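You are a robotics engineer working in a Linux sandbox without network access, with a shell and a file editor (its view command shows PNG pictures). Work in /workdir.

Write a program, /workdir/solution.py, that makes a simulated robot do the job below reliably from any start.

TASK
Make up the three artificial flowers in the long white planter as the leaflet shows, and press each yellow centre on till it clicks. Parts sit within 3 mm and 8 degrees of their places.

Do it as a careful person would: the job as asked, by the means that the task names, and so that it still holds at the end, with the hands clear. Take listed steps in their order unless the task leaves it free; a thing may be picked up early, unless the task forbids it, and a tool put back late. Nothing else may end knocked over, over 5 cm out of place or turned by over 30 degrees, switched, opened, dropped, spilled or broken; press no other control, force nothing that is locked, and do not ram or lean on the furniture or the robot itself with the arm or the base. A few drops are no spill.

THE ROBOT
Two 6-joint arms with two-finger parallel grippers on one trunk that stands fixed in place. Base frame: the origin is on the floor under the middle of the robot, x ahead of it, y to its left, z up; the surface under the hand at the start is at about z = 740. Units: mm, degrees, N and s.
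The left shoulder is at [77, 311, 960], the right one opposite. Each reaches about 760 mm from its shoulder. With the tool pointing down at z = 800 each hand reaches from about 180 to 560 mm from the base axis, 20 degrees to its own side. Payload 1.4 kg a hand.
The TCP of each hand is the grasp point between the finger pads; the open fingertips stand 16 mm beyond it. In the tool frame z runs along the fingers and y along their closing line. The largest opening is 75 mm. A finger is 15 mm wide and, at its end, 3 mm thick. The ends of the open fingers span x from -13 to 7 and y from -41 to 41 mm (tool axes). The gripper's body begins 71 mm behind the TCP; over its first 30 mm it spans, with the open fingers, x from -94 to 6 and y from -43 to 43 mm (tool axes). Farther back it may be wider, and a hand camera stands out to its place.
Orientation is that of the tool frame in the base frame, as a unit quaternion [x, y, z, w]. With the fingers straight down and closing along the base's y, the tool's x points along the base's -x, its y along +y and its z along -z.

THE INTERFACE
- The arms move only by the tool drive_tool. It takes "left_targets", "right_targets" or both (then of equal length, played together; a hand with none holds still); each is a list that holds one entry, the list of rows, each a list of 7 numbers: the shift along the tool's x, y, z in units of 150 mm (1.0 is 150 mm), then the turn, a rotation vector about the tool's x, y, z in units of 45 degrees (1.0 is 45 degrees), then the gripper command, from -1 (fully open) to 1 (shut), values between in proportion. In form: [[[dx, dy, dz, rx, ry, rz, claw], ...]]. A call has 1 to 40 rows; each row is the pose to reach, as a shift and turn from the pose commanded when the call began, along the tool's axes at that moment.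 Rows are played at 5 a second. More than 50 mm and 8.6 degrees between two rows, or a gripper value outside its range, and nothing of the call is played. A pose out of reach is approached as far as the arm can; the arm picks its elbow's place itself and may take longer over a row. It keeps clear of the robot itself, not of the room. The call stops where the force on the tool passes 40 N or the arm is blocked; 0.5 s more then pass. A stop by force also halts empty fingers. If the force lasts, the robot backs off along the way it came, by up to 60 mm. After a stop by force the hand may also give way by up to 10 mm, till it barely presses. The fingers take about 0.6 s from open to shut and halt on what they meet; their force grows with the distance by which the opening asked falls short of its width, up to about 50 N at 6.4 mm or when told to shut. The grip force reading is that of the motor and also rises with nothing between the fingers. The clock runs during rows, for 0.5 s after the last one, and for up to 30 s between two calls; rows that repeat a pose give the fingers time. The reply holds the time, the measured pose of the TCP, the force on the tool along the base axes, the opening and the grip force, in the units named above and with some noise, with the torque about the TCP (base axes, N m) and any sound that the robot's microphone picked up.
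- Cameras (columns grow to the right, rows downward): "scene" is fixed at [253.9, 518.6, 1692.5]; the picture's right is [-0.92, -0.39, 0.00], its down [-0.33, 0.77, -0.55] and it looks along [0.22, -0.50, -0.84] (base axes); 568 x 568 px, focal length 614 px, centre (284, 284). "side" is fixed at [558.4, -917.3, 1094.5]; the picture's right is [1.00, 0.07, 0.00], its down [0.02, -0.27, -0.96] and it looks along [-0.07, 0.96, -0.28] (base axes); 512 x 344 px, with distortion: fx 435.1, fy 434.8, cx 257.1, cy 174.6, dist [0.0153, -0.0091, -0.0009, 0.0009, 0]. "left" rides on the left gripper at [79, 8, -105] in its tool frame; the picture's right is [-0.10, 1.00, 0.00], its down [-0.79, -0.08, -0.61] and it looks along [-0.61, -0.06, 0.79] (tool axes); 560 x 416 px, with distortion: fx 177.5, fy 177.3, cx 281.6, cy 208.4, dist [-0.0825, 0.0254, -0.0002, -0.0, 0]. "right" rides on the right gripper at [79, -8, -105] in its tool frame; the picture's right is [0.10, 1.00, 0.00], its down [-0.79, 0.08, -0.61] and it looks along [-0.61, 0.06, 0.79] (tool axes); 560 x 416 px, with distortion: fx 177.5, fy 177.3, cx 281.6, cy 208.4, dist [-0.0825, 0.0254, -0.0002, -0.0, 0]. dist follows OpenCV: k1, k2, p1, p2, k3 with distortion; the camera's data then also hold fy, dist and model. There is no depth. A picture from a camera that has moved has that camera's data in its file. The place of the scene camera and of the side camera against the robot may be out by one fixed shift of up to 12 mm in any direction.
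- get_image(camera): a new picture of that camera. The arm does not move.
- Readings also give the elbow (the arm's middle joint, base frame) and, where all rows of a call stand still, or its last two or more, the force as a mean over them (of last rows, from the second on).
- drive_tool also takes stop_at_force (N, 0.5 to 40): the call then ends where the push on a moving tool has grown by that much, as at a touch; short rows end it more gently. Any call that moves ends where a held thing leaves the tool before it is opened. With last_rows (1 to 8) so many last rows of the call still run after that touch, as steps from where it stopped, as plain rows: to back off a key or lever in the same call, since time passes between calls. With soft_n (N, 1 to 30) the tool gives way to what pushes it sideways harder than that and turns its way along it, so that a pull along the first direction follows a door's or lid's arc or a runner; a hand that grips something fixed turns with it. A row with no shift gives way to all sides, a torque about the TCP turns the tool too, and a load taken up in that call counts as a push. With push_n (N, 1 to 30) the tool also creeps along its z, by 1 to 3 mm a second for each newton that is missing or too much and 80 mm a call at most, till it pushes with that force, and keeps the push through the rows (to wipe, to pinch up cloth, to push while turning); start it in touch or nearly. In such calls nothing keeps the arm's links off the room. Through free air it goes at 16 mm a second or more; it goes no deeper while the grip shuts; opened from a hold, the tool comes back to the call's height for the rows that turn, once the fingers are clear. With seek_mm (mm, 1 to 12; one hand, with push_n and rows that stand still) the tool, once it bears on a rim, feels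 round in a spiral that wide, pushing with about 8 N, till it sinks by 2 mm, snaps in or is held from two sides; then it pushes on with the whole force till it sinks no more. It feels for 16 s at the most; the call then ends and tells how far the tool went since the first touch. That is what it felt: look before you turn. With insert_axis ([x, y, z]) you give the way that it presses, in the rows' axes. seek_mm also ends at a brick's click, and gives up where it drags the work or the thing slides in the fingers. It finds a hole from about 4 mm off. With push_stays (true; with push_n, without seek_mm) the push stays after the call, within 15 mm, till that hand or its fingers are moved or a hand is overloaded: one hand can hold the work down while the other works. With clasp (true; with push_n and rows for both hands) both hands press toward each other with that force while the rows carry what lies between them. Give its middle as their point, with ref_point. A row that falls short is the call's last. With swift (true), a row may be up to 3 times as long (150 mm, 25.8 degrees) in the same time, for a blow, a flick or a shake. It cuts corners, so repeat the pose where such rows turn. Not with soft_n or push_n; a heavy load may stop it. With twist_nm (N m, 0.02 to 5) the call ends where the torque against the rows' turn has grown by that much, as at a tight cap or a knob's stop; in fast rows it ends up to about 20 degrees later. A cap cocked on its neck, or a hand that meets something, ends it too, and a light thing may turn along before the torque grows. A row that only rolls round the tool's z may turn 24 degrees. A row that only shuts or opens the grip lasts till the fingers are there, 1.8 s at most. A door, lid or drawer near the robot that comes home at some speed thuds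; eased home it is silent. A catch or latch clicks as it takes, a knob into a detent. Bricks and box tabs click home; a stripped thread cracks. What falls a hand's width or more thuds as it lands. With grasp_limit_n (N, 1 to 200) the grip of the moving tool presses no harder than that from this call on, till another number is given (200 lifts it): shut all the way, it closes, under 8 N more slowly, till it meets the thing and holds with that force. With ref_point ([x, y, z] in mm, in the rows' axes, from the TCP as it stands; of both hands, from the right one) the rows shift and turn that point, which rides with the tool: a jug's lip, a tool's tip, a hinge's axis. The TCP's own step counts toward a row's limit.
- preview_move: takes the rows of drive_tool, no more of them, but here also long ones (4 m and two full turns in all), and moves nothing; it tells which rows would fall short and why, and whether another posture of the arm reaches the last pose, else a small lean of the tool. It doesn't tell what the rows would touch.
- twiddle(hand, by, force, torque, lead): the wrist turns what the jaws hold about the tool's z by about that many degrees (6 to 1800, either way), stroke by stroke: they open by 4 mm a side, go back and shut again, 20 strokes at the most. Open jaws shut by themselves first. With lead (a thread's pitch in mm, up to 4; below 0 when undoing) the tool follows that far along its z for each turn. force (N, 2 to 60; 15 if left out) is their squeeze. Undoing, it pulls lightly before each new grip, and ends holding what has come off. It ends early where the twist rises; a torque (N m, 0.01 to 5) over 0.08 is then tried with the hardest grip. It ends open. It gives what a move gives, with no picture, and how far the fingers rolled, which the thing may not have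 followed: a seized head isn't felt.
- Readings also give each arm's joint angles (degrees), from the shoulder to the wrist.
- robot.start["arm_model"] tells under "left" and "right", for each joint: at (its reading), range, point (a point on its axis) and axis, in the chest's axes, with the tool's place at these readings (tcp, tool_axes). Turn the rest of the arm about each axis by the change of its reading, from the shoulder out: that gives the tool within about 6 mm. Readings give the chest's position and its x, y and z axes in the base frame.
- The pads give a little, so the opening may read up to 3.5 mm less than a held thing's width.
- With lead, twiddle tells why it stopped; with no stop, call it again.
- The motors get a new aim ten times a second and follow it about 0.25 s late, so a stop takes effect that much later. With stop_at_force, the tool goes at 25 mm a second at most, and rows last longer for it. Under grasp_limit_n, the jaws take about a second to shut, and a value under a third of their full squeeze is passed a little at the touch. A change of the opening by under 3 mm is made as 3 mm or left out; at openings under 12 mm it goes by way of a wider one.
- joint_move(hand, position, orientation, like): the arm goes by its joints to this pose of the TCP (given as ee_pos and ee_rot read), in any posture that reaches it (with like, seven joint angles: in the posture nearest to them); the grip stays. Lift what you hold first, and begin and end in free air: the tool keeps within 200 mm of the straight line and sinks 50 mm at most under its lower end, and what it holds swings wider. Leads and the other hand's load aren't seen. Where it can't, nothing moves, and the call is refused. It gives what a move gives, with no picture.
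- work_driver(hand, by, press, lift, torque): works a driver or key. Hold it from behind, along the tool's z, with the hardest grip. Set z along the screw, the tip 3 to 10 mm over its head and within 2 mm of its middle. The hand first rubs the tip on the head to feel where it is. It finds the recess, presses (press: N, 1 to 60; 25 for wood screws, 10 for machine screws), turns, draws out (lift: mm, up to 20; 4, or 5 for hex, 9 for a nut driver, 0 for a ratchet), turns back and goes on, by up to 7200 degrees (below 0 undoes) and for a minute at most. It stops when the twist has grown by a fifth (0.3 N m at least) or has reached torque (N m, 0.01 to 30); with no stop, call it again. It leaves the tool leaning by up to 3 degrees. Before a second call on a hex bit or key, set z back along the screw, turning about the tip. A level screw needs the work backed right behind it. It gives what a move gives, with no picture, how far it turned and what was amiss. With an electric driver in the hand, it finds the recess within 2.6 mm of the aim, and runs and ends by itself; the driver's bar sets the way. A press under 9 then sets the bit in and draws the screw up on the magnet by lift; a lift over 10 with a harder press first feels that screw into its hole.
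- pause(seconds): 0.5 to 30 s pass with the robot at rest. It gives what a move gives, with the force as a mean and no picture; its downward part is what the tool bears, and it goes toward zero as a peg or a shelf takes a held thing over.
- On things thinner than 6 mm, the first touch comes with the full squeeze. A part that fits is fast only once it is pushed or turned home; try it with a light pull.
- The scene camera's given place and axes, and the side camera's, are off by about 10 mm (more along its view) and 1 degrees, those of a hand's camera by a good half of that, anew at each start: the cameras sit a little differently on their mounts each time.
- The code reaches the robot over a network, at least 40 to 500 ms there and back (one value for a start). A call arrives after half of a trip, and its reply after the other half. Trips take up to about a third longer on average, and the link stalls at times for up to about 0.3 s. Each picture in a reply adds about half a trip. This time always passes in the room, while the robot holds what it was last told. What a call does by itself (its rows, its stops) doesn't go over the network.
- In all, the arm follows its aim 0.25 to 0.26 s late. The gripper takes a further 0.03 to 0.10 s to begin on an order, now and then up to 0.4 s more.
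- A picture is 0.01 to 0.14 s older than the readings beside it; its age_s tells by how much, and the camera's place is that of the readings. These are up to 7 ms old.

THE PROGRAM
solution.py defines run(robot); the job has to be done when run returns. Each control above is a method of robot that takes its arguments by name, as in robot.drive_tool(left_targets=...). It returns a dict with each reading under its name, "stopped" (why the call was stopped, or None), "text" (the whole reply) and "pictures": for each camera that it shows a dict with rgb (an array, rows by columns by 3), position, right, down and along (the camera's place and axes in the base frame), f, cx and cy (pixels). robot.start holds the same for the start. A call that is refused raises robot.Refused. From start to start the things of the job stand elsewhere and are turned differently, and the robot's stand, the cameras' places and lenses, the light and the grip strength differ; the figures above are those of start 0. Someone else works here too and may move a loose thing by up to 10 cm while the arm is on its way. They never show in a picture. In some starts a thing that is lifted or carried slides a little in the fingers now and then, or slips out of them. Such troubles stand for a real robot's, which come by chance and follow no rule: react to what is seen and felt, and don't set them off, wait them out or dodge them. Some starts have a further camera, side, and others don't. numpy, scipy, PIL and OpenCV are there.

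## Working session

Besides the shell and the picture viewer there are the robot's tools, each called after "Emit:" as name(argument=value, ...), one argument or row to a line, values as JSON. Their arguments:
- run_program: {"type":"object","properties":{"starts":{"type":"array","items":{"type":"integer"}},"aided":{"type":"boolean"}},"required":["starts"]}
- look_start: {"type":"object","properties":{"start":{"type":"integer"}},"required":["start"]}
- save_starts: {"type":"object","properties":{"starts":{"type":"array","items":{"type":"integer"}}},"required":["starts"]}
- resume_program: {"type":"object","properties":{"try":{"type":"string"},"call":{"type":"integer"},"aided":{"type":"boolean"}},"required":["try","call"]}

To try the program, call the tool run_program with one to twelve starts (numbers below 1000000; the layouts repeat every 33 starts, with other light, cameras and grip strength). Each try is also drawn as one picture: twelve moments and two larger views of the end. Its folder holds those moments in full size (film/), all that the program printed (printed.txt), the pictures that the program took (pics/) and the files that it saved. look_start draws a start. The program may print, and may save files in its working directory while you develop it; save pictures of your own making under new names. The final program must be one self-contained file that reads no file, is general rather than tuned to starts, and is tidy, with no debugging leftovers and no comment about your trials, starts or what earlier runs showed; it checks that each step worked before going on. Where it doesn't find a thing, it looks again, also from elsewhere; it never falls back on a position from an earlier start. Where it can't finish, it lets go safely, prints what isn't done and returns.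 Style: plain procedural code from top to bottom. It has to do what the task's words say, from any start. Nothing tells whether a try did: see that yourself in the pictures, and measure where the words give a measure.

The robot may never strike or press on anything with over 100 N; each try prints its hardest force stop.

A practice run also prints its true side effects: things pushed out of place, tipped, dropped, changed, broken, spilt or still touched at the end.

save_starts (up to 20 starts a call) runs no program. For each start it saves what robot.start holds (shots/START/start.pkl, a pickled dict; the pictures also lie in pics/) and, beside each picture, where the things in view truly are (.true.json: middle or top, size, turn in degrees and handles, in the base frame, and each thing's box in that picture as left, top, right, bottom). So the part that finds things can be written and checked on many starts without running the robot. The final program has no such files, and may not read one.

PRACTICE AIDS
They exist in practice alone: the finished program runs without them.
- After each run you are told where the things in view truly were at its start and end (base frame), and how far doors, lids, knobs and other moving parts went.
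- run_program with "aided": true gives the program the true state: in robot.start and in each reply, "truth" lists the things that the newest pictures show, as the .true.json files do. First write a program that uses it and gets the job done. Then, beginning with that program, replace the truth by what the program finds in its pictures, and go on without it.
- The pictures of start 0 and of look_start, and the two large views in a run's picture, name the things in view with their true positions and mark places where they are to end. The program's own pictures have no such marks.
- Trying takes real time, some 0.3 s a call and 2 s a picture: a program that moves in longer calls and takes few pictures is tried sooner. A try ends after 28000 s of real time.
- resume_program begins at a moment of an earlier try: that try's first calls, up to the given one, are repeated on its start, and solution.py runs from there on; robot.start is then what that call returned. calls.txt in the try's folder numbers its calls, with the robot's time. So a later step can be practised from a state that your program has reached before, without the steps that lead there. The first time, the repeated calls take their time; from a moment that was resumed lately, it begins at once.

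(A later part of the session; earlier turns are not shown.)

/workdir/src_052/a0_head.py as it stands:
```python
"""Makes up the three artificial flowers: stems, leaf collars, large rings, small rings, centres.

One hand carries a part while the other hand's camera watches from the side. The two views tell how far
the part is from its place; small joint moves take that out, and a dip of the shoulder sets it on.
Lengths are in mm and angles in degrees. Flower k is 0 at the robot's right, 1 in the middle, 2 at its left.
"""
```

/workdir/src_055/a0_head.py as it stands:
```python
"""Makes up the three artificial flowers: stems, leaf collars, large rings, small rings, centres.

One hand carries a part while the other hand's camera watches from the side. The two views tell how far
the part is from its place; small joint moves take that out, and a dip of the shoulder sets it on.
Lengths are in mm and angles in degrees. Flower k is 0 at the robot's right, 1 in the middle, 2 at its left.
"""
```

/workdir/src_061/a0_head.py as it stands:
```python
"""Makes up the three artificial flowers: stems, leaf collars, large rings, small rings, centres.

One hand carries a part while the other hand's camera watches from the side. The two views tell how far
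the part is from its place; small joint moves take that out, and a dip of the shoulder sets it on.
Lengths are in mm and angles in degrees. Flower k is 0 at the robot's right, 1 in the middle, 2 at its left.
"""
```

```bash
cd /workdir; ls; ls src; wc -l src/*; cat fin.sh mk.sh ck.sh
```

```text
__pycache__
ck.sh
fin.sh
lib0.py
mk.sh
pics
runs
shots
solution.py
src
src_025
src_030
src_033
src_035
src_038
src_043
src_050
src_052
src_055
src_061
src_old
start0
tmp
a0_head.py
a_geom.py
b_see.py
c0_const.py
d_move.py
e_look.py
f_glide.py
g_parts.py
h_steps.py
i_run.py
x_dev.py
    6 src/a0_head.py
  117 src/a_geom.py
   99 src/b_see.py
   58 src/c0_const.py
   63 src/d_move.py
  128 src/e_look.py
  133 src/f_glide.py
  226 src/g_parts.py
  569 src/h_steps.py
   28 src/i_run.py
  118 src/x_dev.py
 1545 total
#!/bin/bash
# the final build
cd /workdir; cat src/a0_head.py src/a_geom.py src/c0_const.py src/b_see.py src/d_move.py src/e_look.py src/f_glide.py src/g_parts.py src/h_steps.py src/i_run.py | grep -v '# DEV$' | cat -s | python -c "
import sys,re
s=sys.stdin.read()
s=re.sub(r'\n+(?=(def |class |# -{10}))','\n\n\n',s)
s=re.sub(r'(# -{10}.*)\n+',r'\1\n\n',s)
open('solution.py','w').write(s)"
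python -m py_compile solution.py
#!/bin/bash
cd /workdir; cat src/a_geom.py src/c0_const.py src/b_see.py src/d_move.py src/e_look.py src/f_glide.py src/g_parts.py src/h_steps.py src/x_dev.py > solution.py; cat >> solution.py
#!/bin/bash
# appends a checkpoint of an earlier try to solution.py
python - "$1" "$2" >> /workdir/solution.py <<'P'
import sys,glob
print("CK =",repr(open(glob.glob(f'/workdir/runs/{sys.argv[1]}*')[0]+f'/ck_{sys.argv[2]}.pkl','rb').read()))
P
```

```bash
cd /workdir; cat src/a0_head.py src/a_geom.py src/c0_const.py src/d_move.py
```

```text
"""Makes up the three artificial flowers: stems, leaf collars, large rings, small rings, centres.

One hand carries a part while the other hand's camera watches from the side. The two views tell how far
the part is from its place; small joint moves take that out, and a dip of the shoulder sets it on.
Lengths are in mm and angles in degrees. Flower k is 0 at the robot's right, 1 in the middle, 2 at its left.
"""
import cv2
import numpy as np
from scipy.ndimage import gaussian_filter1d, map_coordinates, minimum_filter1d
from scipy.spatial.transform import Rotation

UP = np.array([0.0, 0.0, 1.0])
DRIVEN = [0, 1, 3, 4, 5, 6]          # the six real joints among the seven readings


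# ---------------------------------------------------------------- geometry

def unit(v):
    return v / np.linalg.norm(v, axis=-1, keepdims=True)


def turn(vector):
    """Rotation matrix of a rotation vector in degrees."""
    return cv2.Rodrigues(np.radians(np.asarray(vector, float)))[0]


def turn_of(matrix):
    return np.degrees(Rotation.from_matrix(matrix).as_rotvec())


def along(yaw):
    return np.array([np.cos(np.radians(yaw)), np.sin(np.radians(yaw)), 0.0])


def bearing(v):
    return np.degrees(np.arctan2(v[1], v[0]))


def wrap(angle, period=360.0):
    return (angle + period / 2) % period - period / 2


def attitude(heading, pitch):
    """Tool axes with level jaws, the fingers raised by pitch from straight down."""
    return turn([0, 0, heading]) @ turn([0, -pitch, 0]) @ np.diag([-1.0, 1.0, -1.0])


def placed(pose, points):
    """Points of a thing that stands at pose (x, y, yaw), in the base frame."""
    return np.asarray(points, float) @ turn([0, 0, pose[2]]).T + [pose[0], pose[1], 0.0]


def forward(arm, q):
    """Tool position, tool axes, and the Jacobians (per degree) of position and turn."""
    model = arm["model"]
    rot, shift, points, axes = np.eye(3), arm["chest"].copy(), [], []
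    for angle, i in zip(q, DRIVEN):
        axis, point = unit(np.array(model["axis"][i])), np.array(model["point"][i])
        points.append(rot @ point + shift)
        axes.append(rot @ axis)
        step = turn(axis * (angle - model["at"][i]))
        shift = shift + rot @ (point - step @ point)
        rot = rot @ step
    tcp = rot @ model["tcp"] + shift
    axes = np.array(axes)
    return tcp, rot @ arm["tool_axes"], np.radians(np.cross(axes, tcp - np.array(points))).T, axes.T


def inverse(arm, tcp, axes, q):
    """Joint angles near q for a tool pose, and by how much they miss it."""
    q = np.array(q, float)
    for _ in range(60):
        at, rot, jp, jr = forward(arm, q)
        miss = np.r_[tcp - at, 3.0 * turn_of(axes @ rot.T)]
        if np.linalg.norm(miss) < 0.003:
            break
        jac = np.vstack([jp, 3.0 * jr])
        step = np.linalg.solve(jac.T @ jac + 0.005 * np.eye(6), jac.T @ miss)
        q = np.clip(q + step * min(1.0, 12.0 / np.abs(step).max()), *arm["limits"].T)
    return q, np.linalg.norm(miss)


# ---------------------------------------------------------------- pictures

def make_view(picture):
    rgb = picture["rgb"].astype(np.float32)
    fy = picture.get("fy", picture["f"])
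    return {"rgb": rgb, "soft": cv2.GaussianBlur(rgb, (0, 0), 0.8),
            "f": np.array([picture["f"], fy]), "c": np.array([picture["cx"], picture["cy"]]),
            "dist": np.array(picture.get("dist", np.zeros(5)), float),
            "at": np.array(picture["position"], float),
            "axes": np.array([picture["right"], picture["down"], picture["along"]], float).T}


def project(view, points):
    """Pixels of base-frame points; points behind or far beside the camera land outside."""
    local = (np.asarray(points, float) - view["at"]) @ view["axes"]
    depth = np.maximum(local[..., 2], 1.0)
    x, y = local[..., 0] / depth, local[..., 1] / depth
    k1, k2, p1, p2, k3 = view["dist"]
    r2 = np.minimum(x * x + y * y, 9.0)
    gain = 1 + r2 * (k1 + r2 * (k2 + r2 * k3))
    u = x * gain + 2 * p1 * x * y + p2 * (r2 + 2 * x * x)
    v = y * gain + 2 * p2 * x * y + p1 * (r2 + 2 * y * y)
    pixels = np.stack([u, v], -1) * view["f"] + view["c"]
    return np.where(local[..., 2:] > 1.0, pixels, -1e4)


def in_picture(view, pixels, margin=3):
    height, width = view["rgb"].shape[:2]
    return ((pixels >= margin) & (pixels <= [width - 1 - margin, height - 1 - margin])).all(-1)


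def sample(image, pixels):
    where = [pixels[..., 1], pixels[..., 0]]
    if image.ndim == 2:
        return map_coordinates(image, where, order=1, mode="nearest")
    return np.stack([map_coordinates(image[..., k], where, order=1, mode="nearest")
                     for k in range(image.shape[2])], -1)


def ramp(x, low, high):
    return np.clip((x - low) / (high - low), 0.0, 1.0)


# ---------------------------------------------------------------- the things and the robot

TABLE_Z, RIM_Z, FOAM_Z, CRUISE_Z = 740.0, 801.0, 797.0, 975.0
FOOT_Z = 744.0                                        # the foot of a stem that stands in its board
THINGS = {
    "planter": {"half": [98.0, 28.6], "rim": [102.2, 32.15], "top": FOAM_Z, "colour": "green",
                "yaw": -90, "side": (-350, 300), "shows": 0.42},
    "stem board": {"half": [100.0, 105.0], "top": 762.0, "colour": "wood", "yaw": 0, "side": (0, 650), "shows": 0.42},
    "ring board": {"half": [85.0, 105.0], "top": 748.0, "colour": "wood", "yaw": 0, "side": (-650, -30), "shows": 0.3},
}
SPACING = 70.0                                        # between the holes of the planter and the pegs of a board
SUNK = [43.5, 23.5, 43.5]                             # depths of the planter's holes, from right to left
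LEAVES = [90.0, 35.0, 90.0]                           # the leaflet's angles between leaves and planter
BEAD, NECK, STEM = 78.0, 125.0, 151.0                 # heights on a stem: its bead, the start of its pin, its tip
BAR, PIN = 7.0, 3.0                                   # thickness of a stem and of its pin
HUB, LIP = 5.7, 1.5                                   # radius of a ring's hub, and how far it stands out below
WIDEST = 56.0                                         # a large ring that is held narrower has rolled in the fingers

# x: the row on the board; ahead: how far the fingertips reach past the part's middle;
# stub: how far the part hangs below them; opening, width and free: the jaws before, while and after they hold it;
# stages: the mark on the stem, the gap above it and the tolerance to align to, the dip past it and its least;
# seat: the heights on the stem and the half width within which the fitted part shows, and its least area there;
# heading: of the hand against the planter; onto: how far a ring goes down the pin before it is let go;
# skew: by how much its petals seem turned when it is seen from below
STALK = {"name": "stem", "board": "stem board", "x": 60.0, "grip": 848.0, "pitch": 55,
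         "opening": 37.5, "width": 5.6, "free": 25, "squeeze": 200, "seat": (90, 150, 12, 100)}
COLLAR = {"name": "leaf collar", "board": "stem board", "x": -10.0, "ahead": -1.0, "stub": 5.6,
          "pitch": 55, "opening": 30, "width": 12.5, "free": 21.5, "squeeze": 25, "seat": (75, 110, 40, 100),
          "stages": [(STEM - 13, 24, 0.8, 2, -6), (NECK, 10, 0.45, 12, 5)], "shape": (13.0, 3.5, "leafy")}
CENTRE = {"name": "centre", "board": "stem board", "x": -78.0, "ahead": -1.2, "stub": 8.4,
          "pitch": 55, "opening": 30, "width": 10.9, "free": 15, "squeeze": 200, "seat": (146, 166, 10, 30),
          "stages": [(STEM, 10, 0.35, 10, 3.5)], "shape": (12.0, 5.0, "golden")}
LARGE = {"name": "large ring", "board": "ring board", "x": 40.0, "ahead": 1.0, "stub": 4.8,
         "pitch": 45, "opening": 66, "width": 55.4, "free": 64.4, "squeeze": 25, "seat": (122, 145, 30, 200),
         "stages": [(STEM, 13, 0.45, 13, 5)], "heading": 127, "onto": 23.0, "petals": 7, "skew": 0.4}
SMALL = {"name": "small ring", "board": "ring board", "x": -45.0, "ahead": 1.0, "stub": 4.3,
         "pitch": 45, "opening": 52, "width": 37.6, "free": 52, "squeeze": 25, "seat": (145, 168, 20, 50),
         "stages": [(STEM, 13, 0.45, 8.5, 4.5)], "heading": 120, "onto": 6.5, "petals": 6, "skew": 1.4}

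LOOKOUTS = ((400, 280, -10), (370, 220, -25), (360, 340, 10), (400, 180, 0))      # x, y, heading; for the left hand
ASIDE = (0, 7, -7)                                    # degrees round the stem, for one look after another
CORNER = np.array([6.0, 0.0, 16.0])                   # the fingertips' lowest corner, in tool axes
BAND = np.array([0.45, 1.7, 1.1, 1.2, 0.9, 0.8])      # degrees by which friction lets a joint trail
SAG = np.array([0.0, 0.3, 0.15, 0.1, 0.0, 0.0])       # degrees by which a joint rests past its command
LEAD = np.array([BAND - SAG, -BAND - SAG])            # degrees by which a command has to lead, up and down
STIFFNESS = np.array([80.0, 80, 80, 10, 10, 10])      # N m a radian
SHOULDER = np.eye(6)[1]

# An arm's state: what its readings miss, where its camera sits and where the things stand.
OFFSET, DRIFT, MOUNT, LEAN = slice(0, 6), slice(6, 12), slice(12, 15), slice(15, 18)
POSE = {"planter": slice(18, 21), "stem board": slice(21, 24), "ring board": slice(24, 27)}
SPREAD = np.r_[0.1, 1.5, 1.5, 3, 2, 3, [0.35] * 6, 7, 5, 8, 0.5, 0.5, 0.5, [25, 25, 8] * 3]


class Unfinished(Exception):
    """The job can't go on."""


# ---------------------------------------------------------------- moving an arm

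def read(arm, reply):
    """Takes an arm's readings from a reply."""
    hand = arm["hand"]
    axes = Rotation.from_quat(reply[hand + "_ee_rot"]).as_matrix()
    rough = np.array(reply[hand + "_joint angles"], float)[DRIVEN]
    arm["q"] = inverse(arm, np.array(reply[hand + "_ee_pos"], float), axes, rough)[0]
    arm["width"] = reply[hand + "_width"]
    arm["force"] = np.array(reply[hand + "_ft_force"], float)


def make_arm(robot, hand):
    model = robot.start["arm_model"][hand]
    arm = {"robot": robot, "hand": hand, "model": model, "side": 1 if hand == "left" else -1,
           "chest": np.array(robot.start["chest position"], float),
           "tool_axes": Rotation.from_matrix(np.array(model["tool_axes"]).T).as_matrix(),
           "limits": np.array([model["range"][i] for i in DRIVEN], float), "claw": -1.0,
           "lead": LEAD.copy(), "kick": np.zeros((2, 6)), "pegs": {}, "leans": []}
    read(arm, robot.start)
    arm["command"] = arm["q"].copy()
    view, (tcp, axes) = make_view(robot.start["pictures"][hand]), forward(arm, arm["q"])[:2]
    arm["eye"] = (view["at"] - tcp) @ axes
    arm["eye_axes"] = Rotation.from_matrix(axes.T @ view["axes"]).as_matrix()
    arm["state"], arm["cov"], arm["found"] = np.zeros(len(SPREAD)), np.diag(SPREAD ** 2), set()
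    return arm


def play(arm, commands, **options):
    """Sends joint commands as rows; steps that are too long for one row are split."""
    poses = [forward(arm, arm["command"])[:2]]
    steps, stride = [arm["command"]], 3 if options.get("swift") else 1
    for command in commands:
        at, axes = forward(arm, command)[:2]
        length = max(np.linalg.norm(at - poses[-1][0]) / 46, np.linalg.norm(turn_of(axes @ poses[-1][1].T)) / 8)
        count = int(length / stride) + 1
        for q in np.linspace(steps[-1], command, count + 1)[1:]:
            steps.append(q)
            poses.append(forward(arm, q)[:2])
    for first in range(0, len(steps) - 1, 40):
        origin, frame = poses[first]
        rows = [[*map(float, (at - origin) @ frame / 150), *map(float, turn_of(frame.T @ axes) / 45), arm["claw"]]
                for at, axes in poses[first + 1:first + 41]]
        reply = arm["robot"].drive_tool(**{arm["hand"] + "_targets": [rows]}, **options)
        read(arm, reply)
        arm["command"] = steps[first + len(rows)]
        if reply["stopped"]:
            anchor(arm, arm["q"] - SAG)
            break
    return reply


def anchor(arm, q):
    """Sets the command anew, in absolute terms."""
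    at, axes = forward(arm, q)[:2]
    reply = arm["robot"].joint_move(hand=arm["hand"], position=at.tolist(),
                                    orientation=Rotation.from_matrix(axes).as_quat().tolist(),
                                    like=np.insert(q, 2, 0.0).tolist())
    read(arm, reply)
    arm["command"] = np.array(q, float)
    return reply
```

```bash
cd /workdir; cat src/b_see.py src/e_look.py src/f_glide.py
```

```text
def balance(view, white):
    """Takes the camera's colour cast out and adds how green, wooden and so on each pixel is."""
    for key in ("rgb", "soft"):
        view[key] = view[key] * (white.mean() / white).astype(np.float32)
    r, g, b = np.moveaxis(view["soft"], -1, 0)
    warm = (r - b) / (r + 8)
    view["green"] = ramp((g - np.maximum(r, b)) / (g + 8), 0.05, 0.16)
    view["pink"] = ramp((r - g) / (r + 8), 0.3, 0.42) * ramp((b - g) / (r + 8), 0.0, 0.08)
    view["wood"] = (ramp(warm, 0.12, 0.22) * ramp((r - g) / (r + 8), 0.03, 0.1) * ramp(r, 35, 55)
                    * ramp((g - b) / (g + 8), 0.03, 0.1) * ramp((g - b) / (g + 8), 0.62, 0.52))


def golden(colour):
    """How much a colour is like the yellow of the centres."""
    r, g, b = np.moveaxis(colour, -1, 0)
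    return ramp((g - b) / (g + 8), 0.35, 0.6) * ramp((r - g) / (r + 8), -0.05, 0.03)


def outline(kind, pose, eye):
    """Points round a thing's coloured face as seen from eye, with their outward directions."""
    thing = THINGS[kind]
    eye = turn([0, 0, -pose[2]]) @ (eye - [pose[0], pose[1], 0.0])
    sides = [(0, 1), (1, 1), (0, -1), (1, -1)]
    reach, level = [], []
    for axis, sign in sides:
        half, z = thing["half"][axis], thing["top"]
        if kind == "planter":
            rim = thing["rim"][axis]
            half = min(half, rim + (rim - sign * eye[axis]) * (RIM_Z - z) / max(eye[2] - RIM_Z, 5.0))
        elif sign * eye[axis] > half:
            z = TABLE_Z
        reach.append(half)
        level.append(z)
    points, outward = [], []
    for k, (axis, sign) in enumerate(sides):
        low, high = -reach[3 - axis] + 5, reach[1 - axis] - 5
        side = np.zeros((max(int((high - low) / 4), 2), 3))
        side[:, axis], side[:, 2] = sign * reach[k], level[k]
        side[:, 1 - axis] = np.linspace(low, high, len(side))
        points.append(side)
        outward.append(np.tile(sign * np.eye(3)[axis], (len(side), 1)))
    return np.vstack(points), np.vstack(outward)


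def peak(values, allowed=True):
    """Index, with its fraction, and height of the highest allowed value in each row."""
    k = np.clip(np.where(allowed, values, -np.inf).argmax(1), 1, values.shape[1] - 2)
    a, b, c = (values[np.arange(len(k)), k + d] for d in (-1, 0, 1))
    return k + np.clip(0.5 * (a - c) / np.minimum(a - 2 * b + c, -1e-6), -1, 1), b


def find_outline(view, kind, pose, reach):
    """Where the outline's points really are in the picture: (points, pixels, normals, how many should show)."""
    points, outward = outline(kind, pose, view["at"])
    pixels = project(view, placed(pose, points))
    tangent = unit(project(view, placed(pose, points + np.cross(UP, outward))) - pixels + 1e-9)
    normal = np.c_[tangent[:, 1], -tangent[:, 0]]
    normal *= np.sign(((project(view, placed(pose, points + outward)) - pixels) * normal).sum(1))[:, None]
    steps = np.arange(-reach - 2, reach + 2.01, 0.5)
    line = pixels[:, None] + steps[:, None] * normal[:, None]
    colour = sample(view[THINGS[kind]["colour"]], line)
    blue = sample(view["soft"][..., 2], line)
    inside, outside = slice(0, -8), slice(8, None)
    fits = colour[:, inside] * (1 - colour[:, outside]) * ramp(blue[:, outside] / (blue[:, inside] + 5), 1.1, 1.4)
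    rise = blue[:, 5:-3] - blue[:, 3:-5]
    if reach > 4:
        fits *= fits[:, ::-1].cumsum(1)[:, ::-1] < 9
    index, strength = peak(rise * (gaussian_filter1d(fits, 1.5, axis=1) if reach > 3 else fits.max(1)[:, None]))
    found = pixels + (index * 0.5 - reach)[:, None] * normal
    good = (strength > 4) & (fits.max(1) > 0.4) & in_picture(view, found, 5) & (index > 0.5) & (index < 4 * reach - 0.5)
    behind_hand = (blue.max(1) < 0.55 * np.percentile(view["soft"][::4, ::4, 2], 80)) & (colour.max(1) < 0.4)
    return points[good], (found - 0.24 * normal)[good], normal[good], (in_picture(view, pixels, 5) & ~behind_hand).sum()


def search(view, kind):
    """Best match (x, y, yaw) of a thing's coloured face anywhere on the table, and its score."""
    def spread(values, mask):
        return cv2.filter2D(values, -1, (mask / mask.sum()).astype(np.float32), borderType=cv2.BORDER_CONSTANT)

    thing, cell = THINGS[kind], 4.0
    xs, ys = np.arange(250, 860, cell), np.arange(*thing["side"], cell)
    grid = np.stack([*np.meshgrid(xs, ys, indexing="ij"), np.full((len(xs), len(ys)), thing["top"])], -1)
    pixels = project(view, grid)
    seen = in_picture(view, pixels)
    value = (sample(view[thing["colour"]], pixels) * seen).astype(np.float32)
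    offsets = np.stack(np.meshgrid(*[np.arange(-44, 45) * cell] * 2, indexing="ij"), -1)
    best = (-1.0, None)
    for yaw in np.arange(-45, 46, 5.0) + thing["yaw"]:
        beyond = (np.abs(offsets @ turn([0, 0, yaw])[:2, :2]) - thing["half"]).max(-1)
        face, band = beyond < 0, (beyond > 4) & (beyond < 28)
        score = spread(value, face) - spread(value, band) - 0.6 * spread(seen - value, face)
        i, j = np.unravel_index(score.argmax(), score.shape)
        if score[i, j] > best[0]:
            best = (score[i, j], np.array([xs[i], ys[j], yaw]))
    return best[1], best[0]


# ---------------------------------------------------------------- knowing where things are

def tool_of(arm, q=None, state=None):
    """True position and axes of the tool at joint readings q."""
    q, state = arm["q"] if q is None else q, arm["state"] if state is None else state
    return forward(arm, q + state[OFFSET] + state[DRIFT])[:2]


def aimed(arm, view, state=None):
    """The view with the camera where the arm's state puts it."""
    state = arm["state"] if state is None else state
    tcp, axes = tool_of(arm, view["q"], state)
    return dict(view, tcp=tcp, tool=axes, at=tcp + axes @ (arm["eye"] + state[MOUNT]),
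                axes=axes @ turn(state[LEAN]) @ arm["eye_axes"])


def photo(arm):
    view = make_view(arm["robot"].get_image(camera=arm["hand"])["pictures"][arm["hand"]])
    axes = view["axes"] @ arm["eye_axes"].T
    view["q"] = inverse(arm, view["at"] - axes @ arm["eye"], axes, arm["q"])[0]
    if "white" in arm:
        balance(view, arm["white"])
    return aimed(arm, view)


def improve(prior, cov, state, misses, noise, outlier):
    """A few robust Gauss-Newton steps on an arm's state; returns it with its covariance."""
    known = np.linalg.inv(cov)
    for _ in range(3):
        miss = misses(state)
        jac = np.array([(misses(state + step) - miss) / 0.01 for step in 0.01 * np.eye(len(state))]).T
        weight = 1 / (1 + (miss / outlier) ** 2) / noise ** 2
        normal = known + jac.T @ (jac * weight[:, None])
        state = state - np.linalg.solve(normal, known @ (state - prior) + jac.T @ (weight * miss))
    return state, np.linalg.inv(normal)


def loosen(cov, part, spread):
    """The covariance with one part of the state taken as unknown again."""
    cov = cov.copy()
    cov[part, :], cov[:, part] = 0.0, 0.0
    cov[part, part] = np.diag(np.square(spread))
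    return cov


def fit_outline(arm, view, kind, prior, cov, reaches):
    """The arm's state fitted to a thing's outline, and the share of that outline that agrees."""
    state = prior
    for reach in reaches:
        points, found, normal, total = find_outline(aimed(arm, view, state), kind, state[POSE[kind]], reach)
        if len(points) < 25:
            return prior, cov, 0.0

        def misses(x):
            return ((project(aimed(arm, view, x), placed(x[POSE[kind]], points)) - found) * normal).sum(1)

        state, fitted = improve(prior, cov, state, misses, *[max(reach / 3, 0.7)] * 2)
    return state, fitted, (np.abs(misses(state)) < 0.9).sum() / max(total, 50)


def locate(arm, view, kind):
    """Finds a thing in a view, near its last place or else anywhere; tells whether it did."""
    prior, cov = arm["state"].copy(), loosen(arm["cov"], DRIFT, SPREAD[DRIFT])
    prior[DRIFT], part, share = 0.0, POSE[kind], 0.0
    if kind in arm["found"]:
        cov[part, part] += np.diag([4.0, 4.0, 1.0]) ** 2
        state, fitted, share = fit_outline(arm, view, kind, prior, cov, (12, 7, 4, 2))
    if share < 0.75:
        prior[part], score = search(aimed(arm, view, prior), kind)
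        cov = loosen(cov, part, SPREAD[part])
        prior[part] = fit_outline(arm, view, kind, prior, cov, (24, 16, 12))[0][part]
        prior[part.stop - 1] = THINGS[kind]["yaw"] + wrap(prior[part.stop - 1] - THINGS[kind]["yaw"], 90)
        again = fit_outline(arm, view, kind, prior, cov, (20, 12, 7, 4, 2))
        if score > 0.12 and again[2] > share + 0.1:
            state, fitted, share = again
    if share < THINGS[kind]["shows"]:
        return False
    arm["state"], arm["cov"] = state, fitted
    arm["found"].add(kind)
    arm["share"] = share  # DEV
    return True


def find_fingertips(view):
    """Pixels of the two fingertips, which have to stand out against the bare table."""
    grey = view["soft"].mean(2)
    cx, cy = np.round(view["c"]).astype(int)
    body = np.median(grey[-50:-5, cx - 15:cx + 15])
    bright = np.percentile(grey[cy - 90:cy, cx - 90:cx + 90], 80)
    dark = grey < body + 0.3 * (bright - body)
    dark[:cy - 60], dark[:, :cx - 110], dark[:, cx + 110:] = False, False, False
    labels = cv2.connectedComponents(cv2.morphologyEx(dark.astype(np.uint8), cv2.MORPH_OPEN, np.ones((3, 3))))[1]
    hand = labels == np.bincount(labels[-50:-5, cx - 15:cx + 15].ravel(), minlength=2)[1:].argmax() + 1
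    ys, xs = np.nonzero(hand)
    tips = []
    for side in (xs < cx, xs >= cx):
        if not side.any():
            return None
        y = ys[side].min()
        x = int(xs[side][ys[side] <= y + 1].mean())
        rows, columns = np.arange(y + 2, y + 12), np.arange(x - 14, x + 15)
        patch = grey[rows][:, columns]
        weight = ramp(patch, np.percentile(patch, 75) * 0.8, np.percentile(patch, 75) * 0.55)
        middle = np.polyfit(rows, (weight * columns).sum(1) / (weight.sum(1) + 1e-6), 1)
        down = np.arange(y + 4, y - 7, -0.25)
        profile = sample(grey, np.c_[np.polyval(middle, down), down])
        half = (profile[0] + np.median(profile[-8:])) / 2
        k = max(np.argmax(profile > half), 1)
        row = np.interp(half, profile[k - 1:k + 1], down[k - 1:k + 1])
        tips.append([np.polyval(middle, row), row])
    return np.array(tips)


def fit_mount(arm, view, found):
    """Tells the camera's true place on the hand from the pixels of the open fingertips."""
    tips = np.array([[5.0, side * (arm["width"] + 3.5) / 2, 16.0] for side in (-1, 1)])

    def misses(x):
        seen = aimed(arm, view, x)
        return (project(seen, seen["tcp"] + tips @ seen["tool"].T) - found).ravel()

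    state, cov = improve(arm["state"], arm["cov"], arm["state"], misses, 0.5, np.inf)
    if np.abs(misses(state)).max() > 1.5 or np.abs(state[MOUNT]).max() > 30:
        return False
    arm["state"], arm["cov"] = state, cov
    return True


# ---------------------------------------------------------------- moving against the joints' friction

def solve(arm, tcp, axes, q):
    """The joint readings at which the tool truly has a pose, and by how much they miss it."""
    offset = arm["state"][OFFSET] + arm["state"][DRIFT]
    q, miss = inverse(arm, np.asarray(tcp, float), axes, q + offset)
    return q - offset, miss


def led(arm, q, way):
    """The command that brings joints to q when they move up (way 1), down (-1) or rest (0)."""
    up, down = arm["lead"]
    return q + (up + down) / 2 + way * (up - down) / 2


def follow(arm, path, free=True, **options):
    """Takes the joints through a list of readings and lets them rest; in free air it learns their friction."""
    steps = np.diff([arm["q"], *path], axis=0)
    way = np.clip(steps / 0.02, -1, 1) * (np.abs(steps).sum(0) > 0.15)
    commands = list(led(arm, path, way))
    reply = play(arm, commands + [commands[-1]] * 2 + [led(arm, path[-1], 0)], **options)
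    if free and not reply["stopped"]:
        for side, sign in enumerate((1, -1)):
            sure = (way[-3:] * sign > 0.99).all(0) & (steps[-6:].sum(0) * sign > 1.0)
            arm["lead"][side] += 0.3 * sure * np.clip(path[-1] - arm["q"], -0.6, 0.6)
        arm["lead"] = np.clip(arm["lead"], LEAD - 0.6, LEAD + 0.6)
    return reply


def line(arm, poses, speed):
    """Joint readings, a row apart, along straight lines through poses (tcp, axes)."""
    (at, now), path = tool_of(arm), [arm["q"]]
    for k, (tcp, axes) in enumerate(poses):
        twist = turn_of(axes @ now.T)
        count = int(np.ceil(max(np.linalg.norm(tcp - at), 4 * np.linalg.norm(twist), 0.1) / (speed * 0.2)))
        shares = np.arange(1, count + 1) / count
        if k == len(poses) - 1 and speed > 60:
            shares = np.r_[shares[:-1], 1 - 0.45 / count, 1 - 0.12 / count, 1]
        for share in shares:
            path.append(solve(arm, at + share * (tcp - at), turn(share * twist) @ now, path[-1])[0])
        at, now = np.asarray(tcp, float), axes
    return np.array(path[1:])


def glide(arm, *poses, speed=160.0, **options):
    return follow(arm, line(arm, poses, speed), **options)


def claw_for(opening):
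    return float(1 - opening / 37.5)


def set_claw(arm, opening, **options):
    arm["claw"] = claw_for(opening)
    return play(arm, [arm["command"]] * 2, **options)


def radial(arm, point):
    """The heading at which the wrist stays straight."""
    return bearing(np.asarray(point)[:2] - arm["model"]["point"][0][:2])


def levers(arm, point):
    """How far a point that rides with the tool goes for a degree of each joint."""
    tcp, _, shifts, turns = forward(arm, arm["q"] + arm["state"][OFFSET] + arm["state"][DRIFT])
    return shifts + np.radians(np.cross(turns.T, point - tcp)).T


def nudge(arm, step):
    """Moves joints by a fraction of a degree with one short pulse, which gets past their friction."""
    pulse = BAND + np.where(step > 0, *arm["kick"]) + 0.72 * np.sqrt(np.abs(step)) + 1.05 * np.abs(step)
    return play(arm, [led(arm, arm["q"], 0) + np.sign(step) * pulse, led(arm, arm["q"] + step, 0)])


def learn(arm, asked, left):
    """Makes later nudges stronger or weaker by what was left of the last one."""
    for side, sign in enumerate((1, -1)):
        arm["kick"][side] += (asked * sign > 0) * np.clip(0.7 * sign * (left - 0.15 * asked), -0.12, 0.11)
    arm["kick"] = np.clip(arm["kick"], -0.5, 0.5)


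def shoulder_at(arm, angle, way):
    return np.where(SHOULDER, led(arm, angle, way), arm["command"])


def dip(arm, depth, speed=15.0):
    """Lowers the tool by the shoulder alone, so that the other joints stay as they are."""
    lever, way = -levers(arm, corner(arm))[2, 1], np.sign(depth)
    angles = np.linspace(0, depth / lever, int(abs(depth) / speed / 0.2) + 2) + arm["q"][1]
    play(arm, [shoulder_at(arm, angle, way) for angle in (*angles, angles[-1])])
    short = (angles[-1] - arm["q"][1]) * way * lever
    if short > 2.5:
        play(arm, [shoulder_at(arm, angles[-1] + way * min(short, 7) / lever * share, way) for share in (0.5, 1, 1)])
    play(arm, [shoulder_at(arm, arm["q"][1], 0)])


def corner(arm):
    tcp, axes = tool_of(arm)
    return tcp + axes @ CORNER


def tips_at(point, heading, pitch):
    """The tool pose that has the fingertips' lowest corner at point."""
    axes = attitude(heading, pitch)
    return point - axes @ CORNER, axes


def eye_at(arm, point, heading, pitch):
    """The tool pose that has the hand's camera at point."""
    axes = attitude(heading, pitch)
    return point - axes @ (arm["eye"] + arm["state"][MOUNT]), axes


def lift(arm, height, speed=50.0):
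    """Moves the tool straight up, or down, while it may be touching something."""
    tcp, axes = tool_of(arm)
    return glide(arm, (tcp + height * UP, axes), speed=speed, free=False)


def travel(arm, pose):
    """Goes to a pose, over the tops of the flowers unless it is close by."""
    here = tool_of(arm)
    if np.linalg.norm((pose[0] - here[0])[:2]) < 40:
        return glide(arm, pose)
    high = [(np.r_[tcp[:2], CRUISE_Z], axes) for tcp, axes in (here, pose) if tcp[2] < CRUISE_Z - 5]
    return glide(arm, *high, pose)


def push(arm, force):
    """The command that makes the fingertips press straight down with that force where they are."""
    return led(arm, arm["q"], 0) - np.degrees(np.degrees(levers(arm, corner(arm))[2]) / 1000 * force / STIFFNESS)
```

```bash
cd /workdir; cat src/g_parts.py src/i_run.py
```

```text
# ---------------------------------------------------------------- seeing the parts

def sideways(view, point, axis=UP):
    """The direction square to an axis and to the line of sight; it points to the viewer's right."""
    return unit(np.cross(point - view["at"], axis))


def strip(view, foot, top, across, pitch=1.0):
    """The picture along a line from foot to top at these offsets across it, and where it is inside."""
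    line = foot + np.arange(0, np.linalg.norm(top - foot) + 0.01, pitch)[:, None] * unit(top - foot)
    pixels = project(view, line[:, None] + across[:, None] * sideways(view, foot, top - foot))
    return sample(view["soft"], pixels), in_picture(view, pixels)


def leafy(colour):
    """How much a colour is like the dark green of stems and collars."""
    r, g, b = np.moveaxis(colour, -1, 0)
    return np.maximum(ramp((g - b) / (g + 8), 0.08, 0.25) * ramp(g - r, 0, 5), ramp(g, 45, 25))


def find_stem(view, foot, up, spans, reach):
    """Foot and top of the stem near a line, told from these spans of its length, and how much shows."""
    step, top = 0.25, foot + STEM * up
    across = np.arange(-reach - 7, reach + 7.01, step)
    colour, seen = strip(view, foot, top, across)
    rows = np.concatenate([np.arange(*span) for span in spans])
    colour, seen, half = colour[rows], seen[rows], np.where(rows > NECK, PIN, BAR)[:, None] / 2
    edge = np.linalg.norm(np.gradient(np.sqrt(colour + 4), step, axis=1), axis=2) * seen
    index, spread = np.arange(len(rows))[:, None], np.maximum(half, 1.7)

    def at(values, offsets):
        return map_coordinates(values, np.broadcast_arrays(index, (offsets - across[0]) / step), order=1)

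    bar = np.sqrt(at(edge, across - spread) * at(edge, across + spread))
    bar = np.tanh(bar / 0.8) * leafy(colour) * np.exp(-edge / (bar + 0.1))
    terms = np.c_[(rows - rows.mean()) / 60, np.ones(len(rows))]
    slopes, middles = np.arange(-9, 9.1, 0.3), across[np.abs(across) <= reach]
    sums = np.array([at(bar, middles + terms[:, :1] * slope).sum(0) for slope in slopes]) / max(seen.mean(1).sum(), 30)
    i, j = np.unravel_index(sums.argmax(), sums.shape)
    fit = np.array([slopes[i], middles[j]])
    for window in (1.5, 1.0):
        sides, heights = [], []
        for sign in (-1, 1):
            near = np.abs(across - (terms @ fit)[:, None] - sign * spread) < window
            summit, height = peak(edge, near)
            sides.append(across[0] + summit * step)
            heights.append(height)
        middle = np.mean(sides, 0)
        weight = np.tanh(np.min(heights, 0)) * ramp(np.abs(sides[1] - sides[0] - 2 * spread[:, 0]), 1.6, 0.8)
        for scale in (0.6, 0.3, 0.3):
            miss = middle - terms @ fit
            trust = weight / (1 + (miss / scale) ** 2)
            fit = fit + np.linalg.solve(terms.T @ (terms * trust[:, None]) + 0.02 * np.eye(2), terms.T @ (trust * miss))
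    ends = np.polyval(fit, (np.array([0, STEM]) - rows.mean()) / 60)
    return np.array([foot, top]) + ends[:, None] * sideways(view, foot, up), sums.max()


def find_neck(view, stem, covered):
    """By how much the thick part of a stem ends higher than expected, and how clearly it shows."""
    up, step = unit(stem[1] - stem[0]), 0.25
    colour = strip(view, stem[0] + (NECK - 22) * up, stem[0] + (NECK + 12) * up, np.arange(-2.5, 2.6), step)[0]
    level = np.sqrt(colour + 4)
    unlike = np.linalg.norm(level - np.median(level[:48], 0), axis=2).mean(1)
    smooth = gaussian_filter1d(unlike, 1 / step)
    if covered:
        least = minimum_filter1d(smooth, 15, origin=-7, mode="nearest")
        return np.argmax(least > 2) * step - 22, least.max() - 2
    least = np.minimum.accumulate(smooth[::-1])[::-1]
    rise = gaussian_filter1d(unlike, 0.8 / step, order=1) / step
    index, strength = peak((rise * np.exp(-np.roll(least, 12) / 2))[None], np.arange(len(rise)) > 48)
    return index[0] * step - 22, strength[0]


def find_stub(view, point, slack, width, tall, hue):
    """Middle of an upright cylinder's lower end, at most slack beside point, and how well it matches."""
    step, reach = 0.25, 18
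    across = np.arange(-reach, reach + 0.01, step)
    colour = strip(view, point - reach * UP, point + reach * UP, across, step)[0]
    level = np.sqrt(colour + 4)
    slope = abs(point[2] - view["at"][2]) / np.linalg.norm((point - view["at"])[:2])
    x, z = np.meshgrid(*[np.arange(-36, 37) * step] * 2)
    end = z + slope * np.sqrt(np.maximum(width ** 2 / 4 - x * x, 0))
    inside = (np.abs(x) < width / 2 - 1) & (end > 1) & (z < tall)

    def mean(values, mask):
        return cv2.filter2D(values.astype(np.float32), -1, (mask / mask.sum()).astype(np.float32))

    rise, slant = np.gradient(level, step, axis=(0, 1))
    walls = [np.linalg.norm(mean(slant, (np.abs(x - sign * width / 2) < 0.3) & (z > 0.9) & (z < tall)), axis=2)
             for sign in (-1, 1)]
    floor = np.linalg.norm(mean(rise, (np.abs(end) < 0.3) & (np.abs(x) > 2.4) & (np.abs(x) < width / 2 - 1)), axis=2)
    score = np.cbrt(walls[0] * walls[1] * floor) * mean((leafy if hue == "leafy" else golden)(colour), inside) ** 2
    score[:24], score[-24:], score[:, np.abs(across) > slack] = 0, 0, 0
    i, j = np.unravel_index(score.argmax(), score.shape)
    near = np.abs(np.arange(len(across)) - j) < 5
    column = np.mean([peak(wall[i][None], near)[0][0] for wall in walls])
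    return point + (column * step - reach) * sideways(view, point) + (i * step - reach) * UP, score[i, j]


def find_leaf(view, base, yaw):
    """By how much a collar's near leaf is clearly seen to be turned from the bearing yaw."""
    def contrast(spin, rise):
        pixels = project(view, base + rise * UP + leaf @ turn((yaw + spin) * UP).T)
        normal = unit(np.gradient(pixels, axis=0))[:, ::-1] * [1, -1]
        normal *= 2 * np.sign(((pixels - pixels.mean(0)) * normal).sum())
        return np.tanh(2 * (sample(blue, pixels + normal) - sample(blue, pixels - normal))).mean()

    rim, spins = np.radians(np.arange(-110, 111, 10)), np.arange(-45, 46)
    leaf = np.c_[22.3 + 20 * np.cos(rim), 10 * np.sin(rim), 13.3 + 5 * np.cos(rim)]
    blue = np.log(view["soft"][..., 2] + 6)
    scores = np.array([max(contrast(spin, rise) for rise in range(-2, 3)) for spin in spins])
    DEV["leaf"] = (spins[scores.argmax()], scores.max(), scores.max() - scores[np.abs(spins) < 5].max())  # DEV
    return spins[scores.argmax()] * (scores.max() > scores[np.abs(spins) < 5].max() + 0.2)


def find_ring(view, point, opening):
    """How far to the right of point a ring stands between the open fingers, told from its mirror symmetry."""
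    step = 0.3
    across = np.arange(-opening / 2, opening / 2 + 0.01, step)
    colour = strip(view, point - 5 * UP, point + 8 * UP, across, step)[0]
    slant = np.tanh(np.gradient(np.sqrt(colour + 4), step, axis=1) / 0.3)
    mirrored = -np.fft.irfft(np.fft.rfft(slant, 2 * len(across), axis=1) ** 2, axis=1).sum((0, 2))
    offsets = across[0] + np.arange(len(mirrored)) * step / 2
    return across[0] + peak(mirrored[None], np.abs(offsets) < 7)[0][0] * step / 2


def underside(slope, step):
    """Radius, bearing and height of the points of a ring that show round its bore from below."""
    x, z, y = np.meshgrid(*[np.arange(-14, 14.01, step)] * 2, np.arange(-20, 20, 0.2))
    radius = np.hypot(x, y)
    solid = z + slope * y > (radius > HUB) * (LIP + 1.1 * (radius - HUB))
    first = solid.argmax(2)[..., None]
    radius, y, z = (np.take_along_axis(values, first, 2)[..., 0] for values in (radius, y, z))
    return np.where(solid.any(2), radius, 99), np.degrees(np.arctan2(y, x[..., 0])), z + slope * y


def find_bore(view, point, petals):
    """Middle of a ring's bore seen from below near point, and how well it matches."""
    def blurred(image, width, height=None):
        return cv2.GaussianBlur(image.astype(np.float32), (0, 0), sigmaX=width / step, sigmaY=(height or width) / step)

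    def dark_marks(image):
        marks = cv2.morphologyEx(image, cv2.MORPH_BLACKHAT, cv2.getStructuringElement(cv2.MORPH_ELLIPSE, (13, 13)))
        return marks - blurred(marks, 1.1)

    step, reach, period = 0.4, 30.0, 360 / petals
    span = np.arange(-reach, reach + 0.01, step)
    colour = strip(view, point - reach * UP, point + reach * UP, span, step)[0].astype(np.float32)
    marks = dark_marks(np.sqrt(colour.mean(2)))
    radius, angle, height = underside((point[2] - view["at"][2]) / np.linalg.norm((point - view["at"])[:2]), step)
    scores = []
    for petal in np.arange(6) * period / 6:
        cleft = period / 2 - np.abs(wrap(angle - petal, period)) < 0.18 * period * ramp(radius, 10, HUB)
        shade = np.where(radius > 16, 0.35, np.where(height < 0.15, radius < 2.4, 0.3 + 0.7 * (cleft | (height < LIP))))
        scores.append(cv2.matchTemplate(marks, dark_marks(blurred(1 - shade, 0.9)), cv2.TM_CCOEFF_NORMED,
                                        mask=(radius < 12).astype(np.float32)))
    scores = np.nan_to_num(scores, posinf=0.0).max(0)
    i, j = np.add(np.unravel_index(scores.argmax(), scores.shape), len(radius) // 2)
    dark, index = -blurred(np.sqrt(colour[..., 1]), 0.8, 0.3), np.arange(len(span))
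    row = peak(dark[None, :, j], np.abs(index - i) < 3)[0][0]
    column = peak(dark[None, round(row)], np.abs(index - j) < 4)[0][0]
    return point + (column * step - reach) * sideways(view, point) + (row * step - reach) * UP, scores.max()


def find_petals(view, bore, petals):
    """The bearing of a ring's petals, told from the clefts between them on the near side of its bore."""
    angles = np.radians(bearing(view["at"] - bore) + np.linspace(-360, 360, 61) / petals)
    radius, angle = np.meshgrid(np.arange(7, 10, 0.3), angles, indexing="ij")
    points = bore + np.stack([radius * np.cos(angle), radius * np.sin(angle), LIP + (radius - HUB) / 2], -1)
    grey = np.log(sample(view["rgb"].mean(2), project(view, points)) + 4)
    return np.degrees(np.angle((grey * np.hanning(61) * np.exp(1j * petals * angle)).mean())) / petals


def find_hole(view, hole):
    """Middle of the dark hole near a point on the foam, or None."""
    span = np.arange(-9, 9.1, 0.4)
    grid = hole + np.stack([*np.meshgrid(span, span), np.zeros((len(span),) * 2)], -1)
    pixels = project(view, grid)
    green, seen = sample(view["soft"][..., 1], pixels), in_picture(view, pixels, 0)
    foam, darkest = np.percentile(green, 65), green.min()
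    weight = ramp(green, darkest + 0.35 * (foam - darkest) + 0.01, darkest + 0.1 * (foam - darkest)) * seen
    if darkest > 0.6 * foam or weight.sum() < 25:
        return None
    return (grid * weight[..., None]).sum((0, 1)) / weight.sum()


def cross(views, points):
    """Where on the plan two views' lines of sight through these points cross."""
    ways = np.array([sideways(view, point) for view, point in zip(views, points)])
    return np.linalg.solve(ways[:, :2], (ways * points).sum(1))


def height_at(view, point, place):
    """Height at which the line of sight through point passes a place on the plan."""
    way = point - view["at"]
    return view["at"][2] + way[2] * np.linalg.norm(place - view["at"][:2]) / np.linalg.norm(way[:2])


def on_line(line, z):
    return line[0] + (line[1] - line[0]) * (z - line[0][2]) / (line[1][2] - line[0][2])


def carried(view, pose, into):
    """A view from a frame in which the planter stands at pose, in the frame where it stands at into."""
    spin = turn([0, 0, into[2] - pose[2]])
    return dict(view, at=spin @ (view["at"] - [*pose[:2], 0]) + [*into[:2], 0], axes=spin @ view["axes"])


def plumb(views, bars, z):
    """Where, at height z, the line runs that two views see as these bars."""
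    normals = np.array([unit(np.cross(bar[0] - view["at"], bar[1] - view["at"])) for view, bar in zip(views, bars)])
    offsets = np.array([normal @ view["at"] for normal, view in zip(normals, views)])
    return np.r_[np.linalg.solve(normals[:, :2], offsets - normals[:, 2] * z), z]


def find_bead(view, foot, top):
    """Height of the bead on the stem that runs from foot to top."""
    across = np.array([-8.0, -4.7, 4.7, 8.0])
    colour, seen = strip(view, foot, top, across)
    level = np.sqrt(colour + 4)
    step = np.minimum(*(np.linalg.norm(level[:, k] - level[:, k + 1], axis=1) for k in (0, 2))) * seen.all(1)
    dark = -level[:, 1:3, 1].mean(1)
    bump = gaussian_filter1d(dark, 1.5) - gaussian_filter1d(dark, 6.0)
    return foot[2] + unit(top - foot)[2] * peak((bump * np.tanh(step / 2))[None])[0][0]


def run(robot):
    left, right = make_arm(robot, "left"), make_arm(robot, "right")
    steps = [(plant_stem, left, right, STALK, k) for k in (0, 1, 2)]
    steps += [(fit_collar, left, right, COLLAR, k) for k in (0, 1, 2)]
    steps += [(fit_ring, right, left, ring, k) for ring in (LARGE, SMALL) for k in (0, 2, 1)]
    steps += [(fit_centre, left, right, CENTRE, k) for k in (0, 2, 1)]
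    try:
        for arm, board in ((left, "stem board"), (right, "ring board")):
            prepare(arm)
            survey(arm, "planter", board)
        for ring in (LARGE, SMALL):
            sort_rings(right, ring)
        while steps:
            step, arm, helper, part, k = steps[0]
            step(arm, helper, part, k)
            steps.pop(0)
        print("The three flowers are made up, and each centre has clicked.")
    except (Unfinished, robot.Refused) as reason:
        print(f"Stopped: {reason}.")
        print("Not done:", ", ".join(f"{('right', 'middle', 'left')[k]} {part['name']}" for *_, part, k in steps))
    for arm in (left, right):
        try:
            put_back(arm)
            stand_back(arm)
        except robot.Refused as reason:
            print(f"The {arm['hand']} hand can't be taken clear: {reason}.")
```

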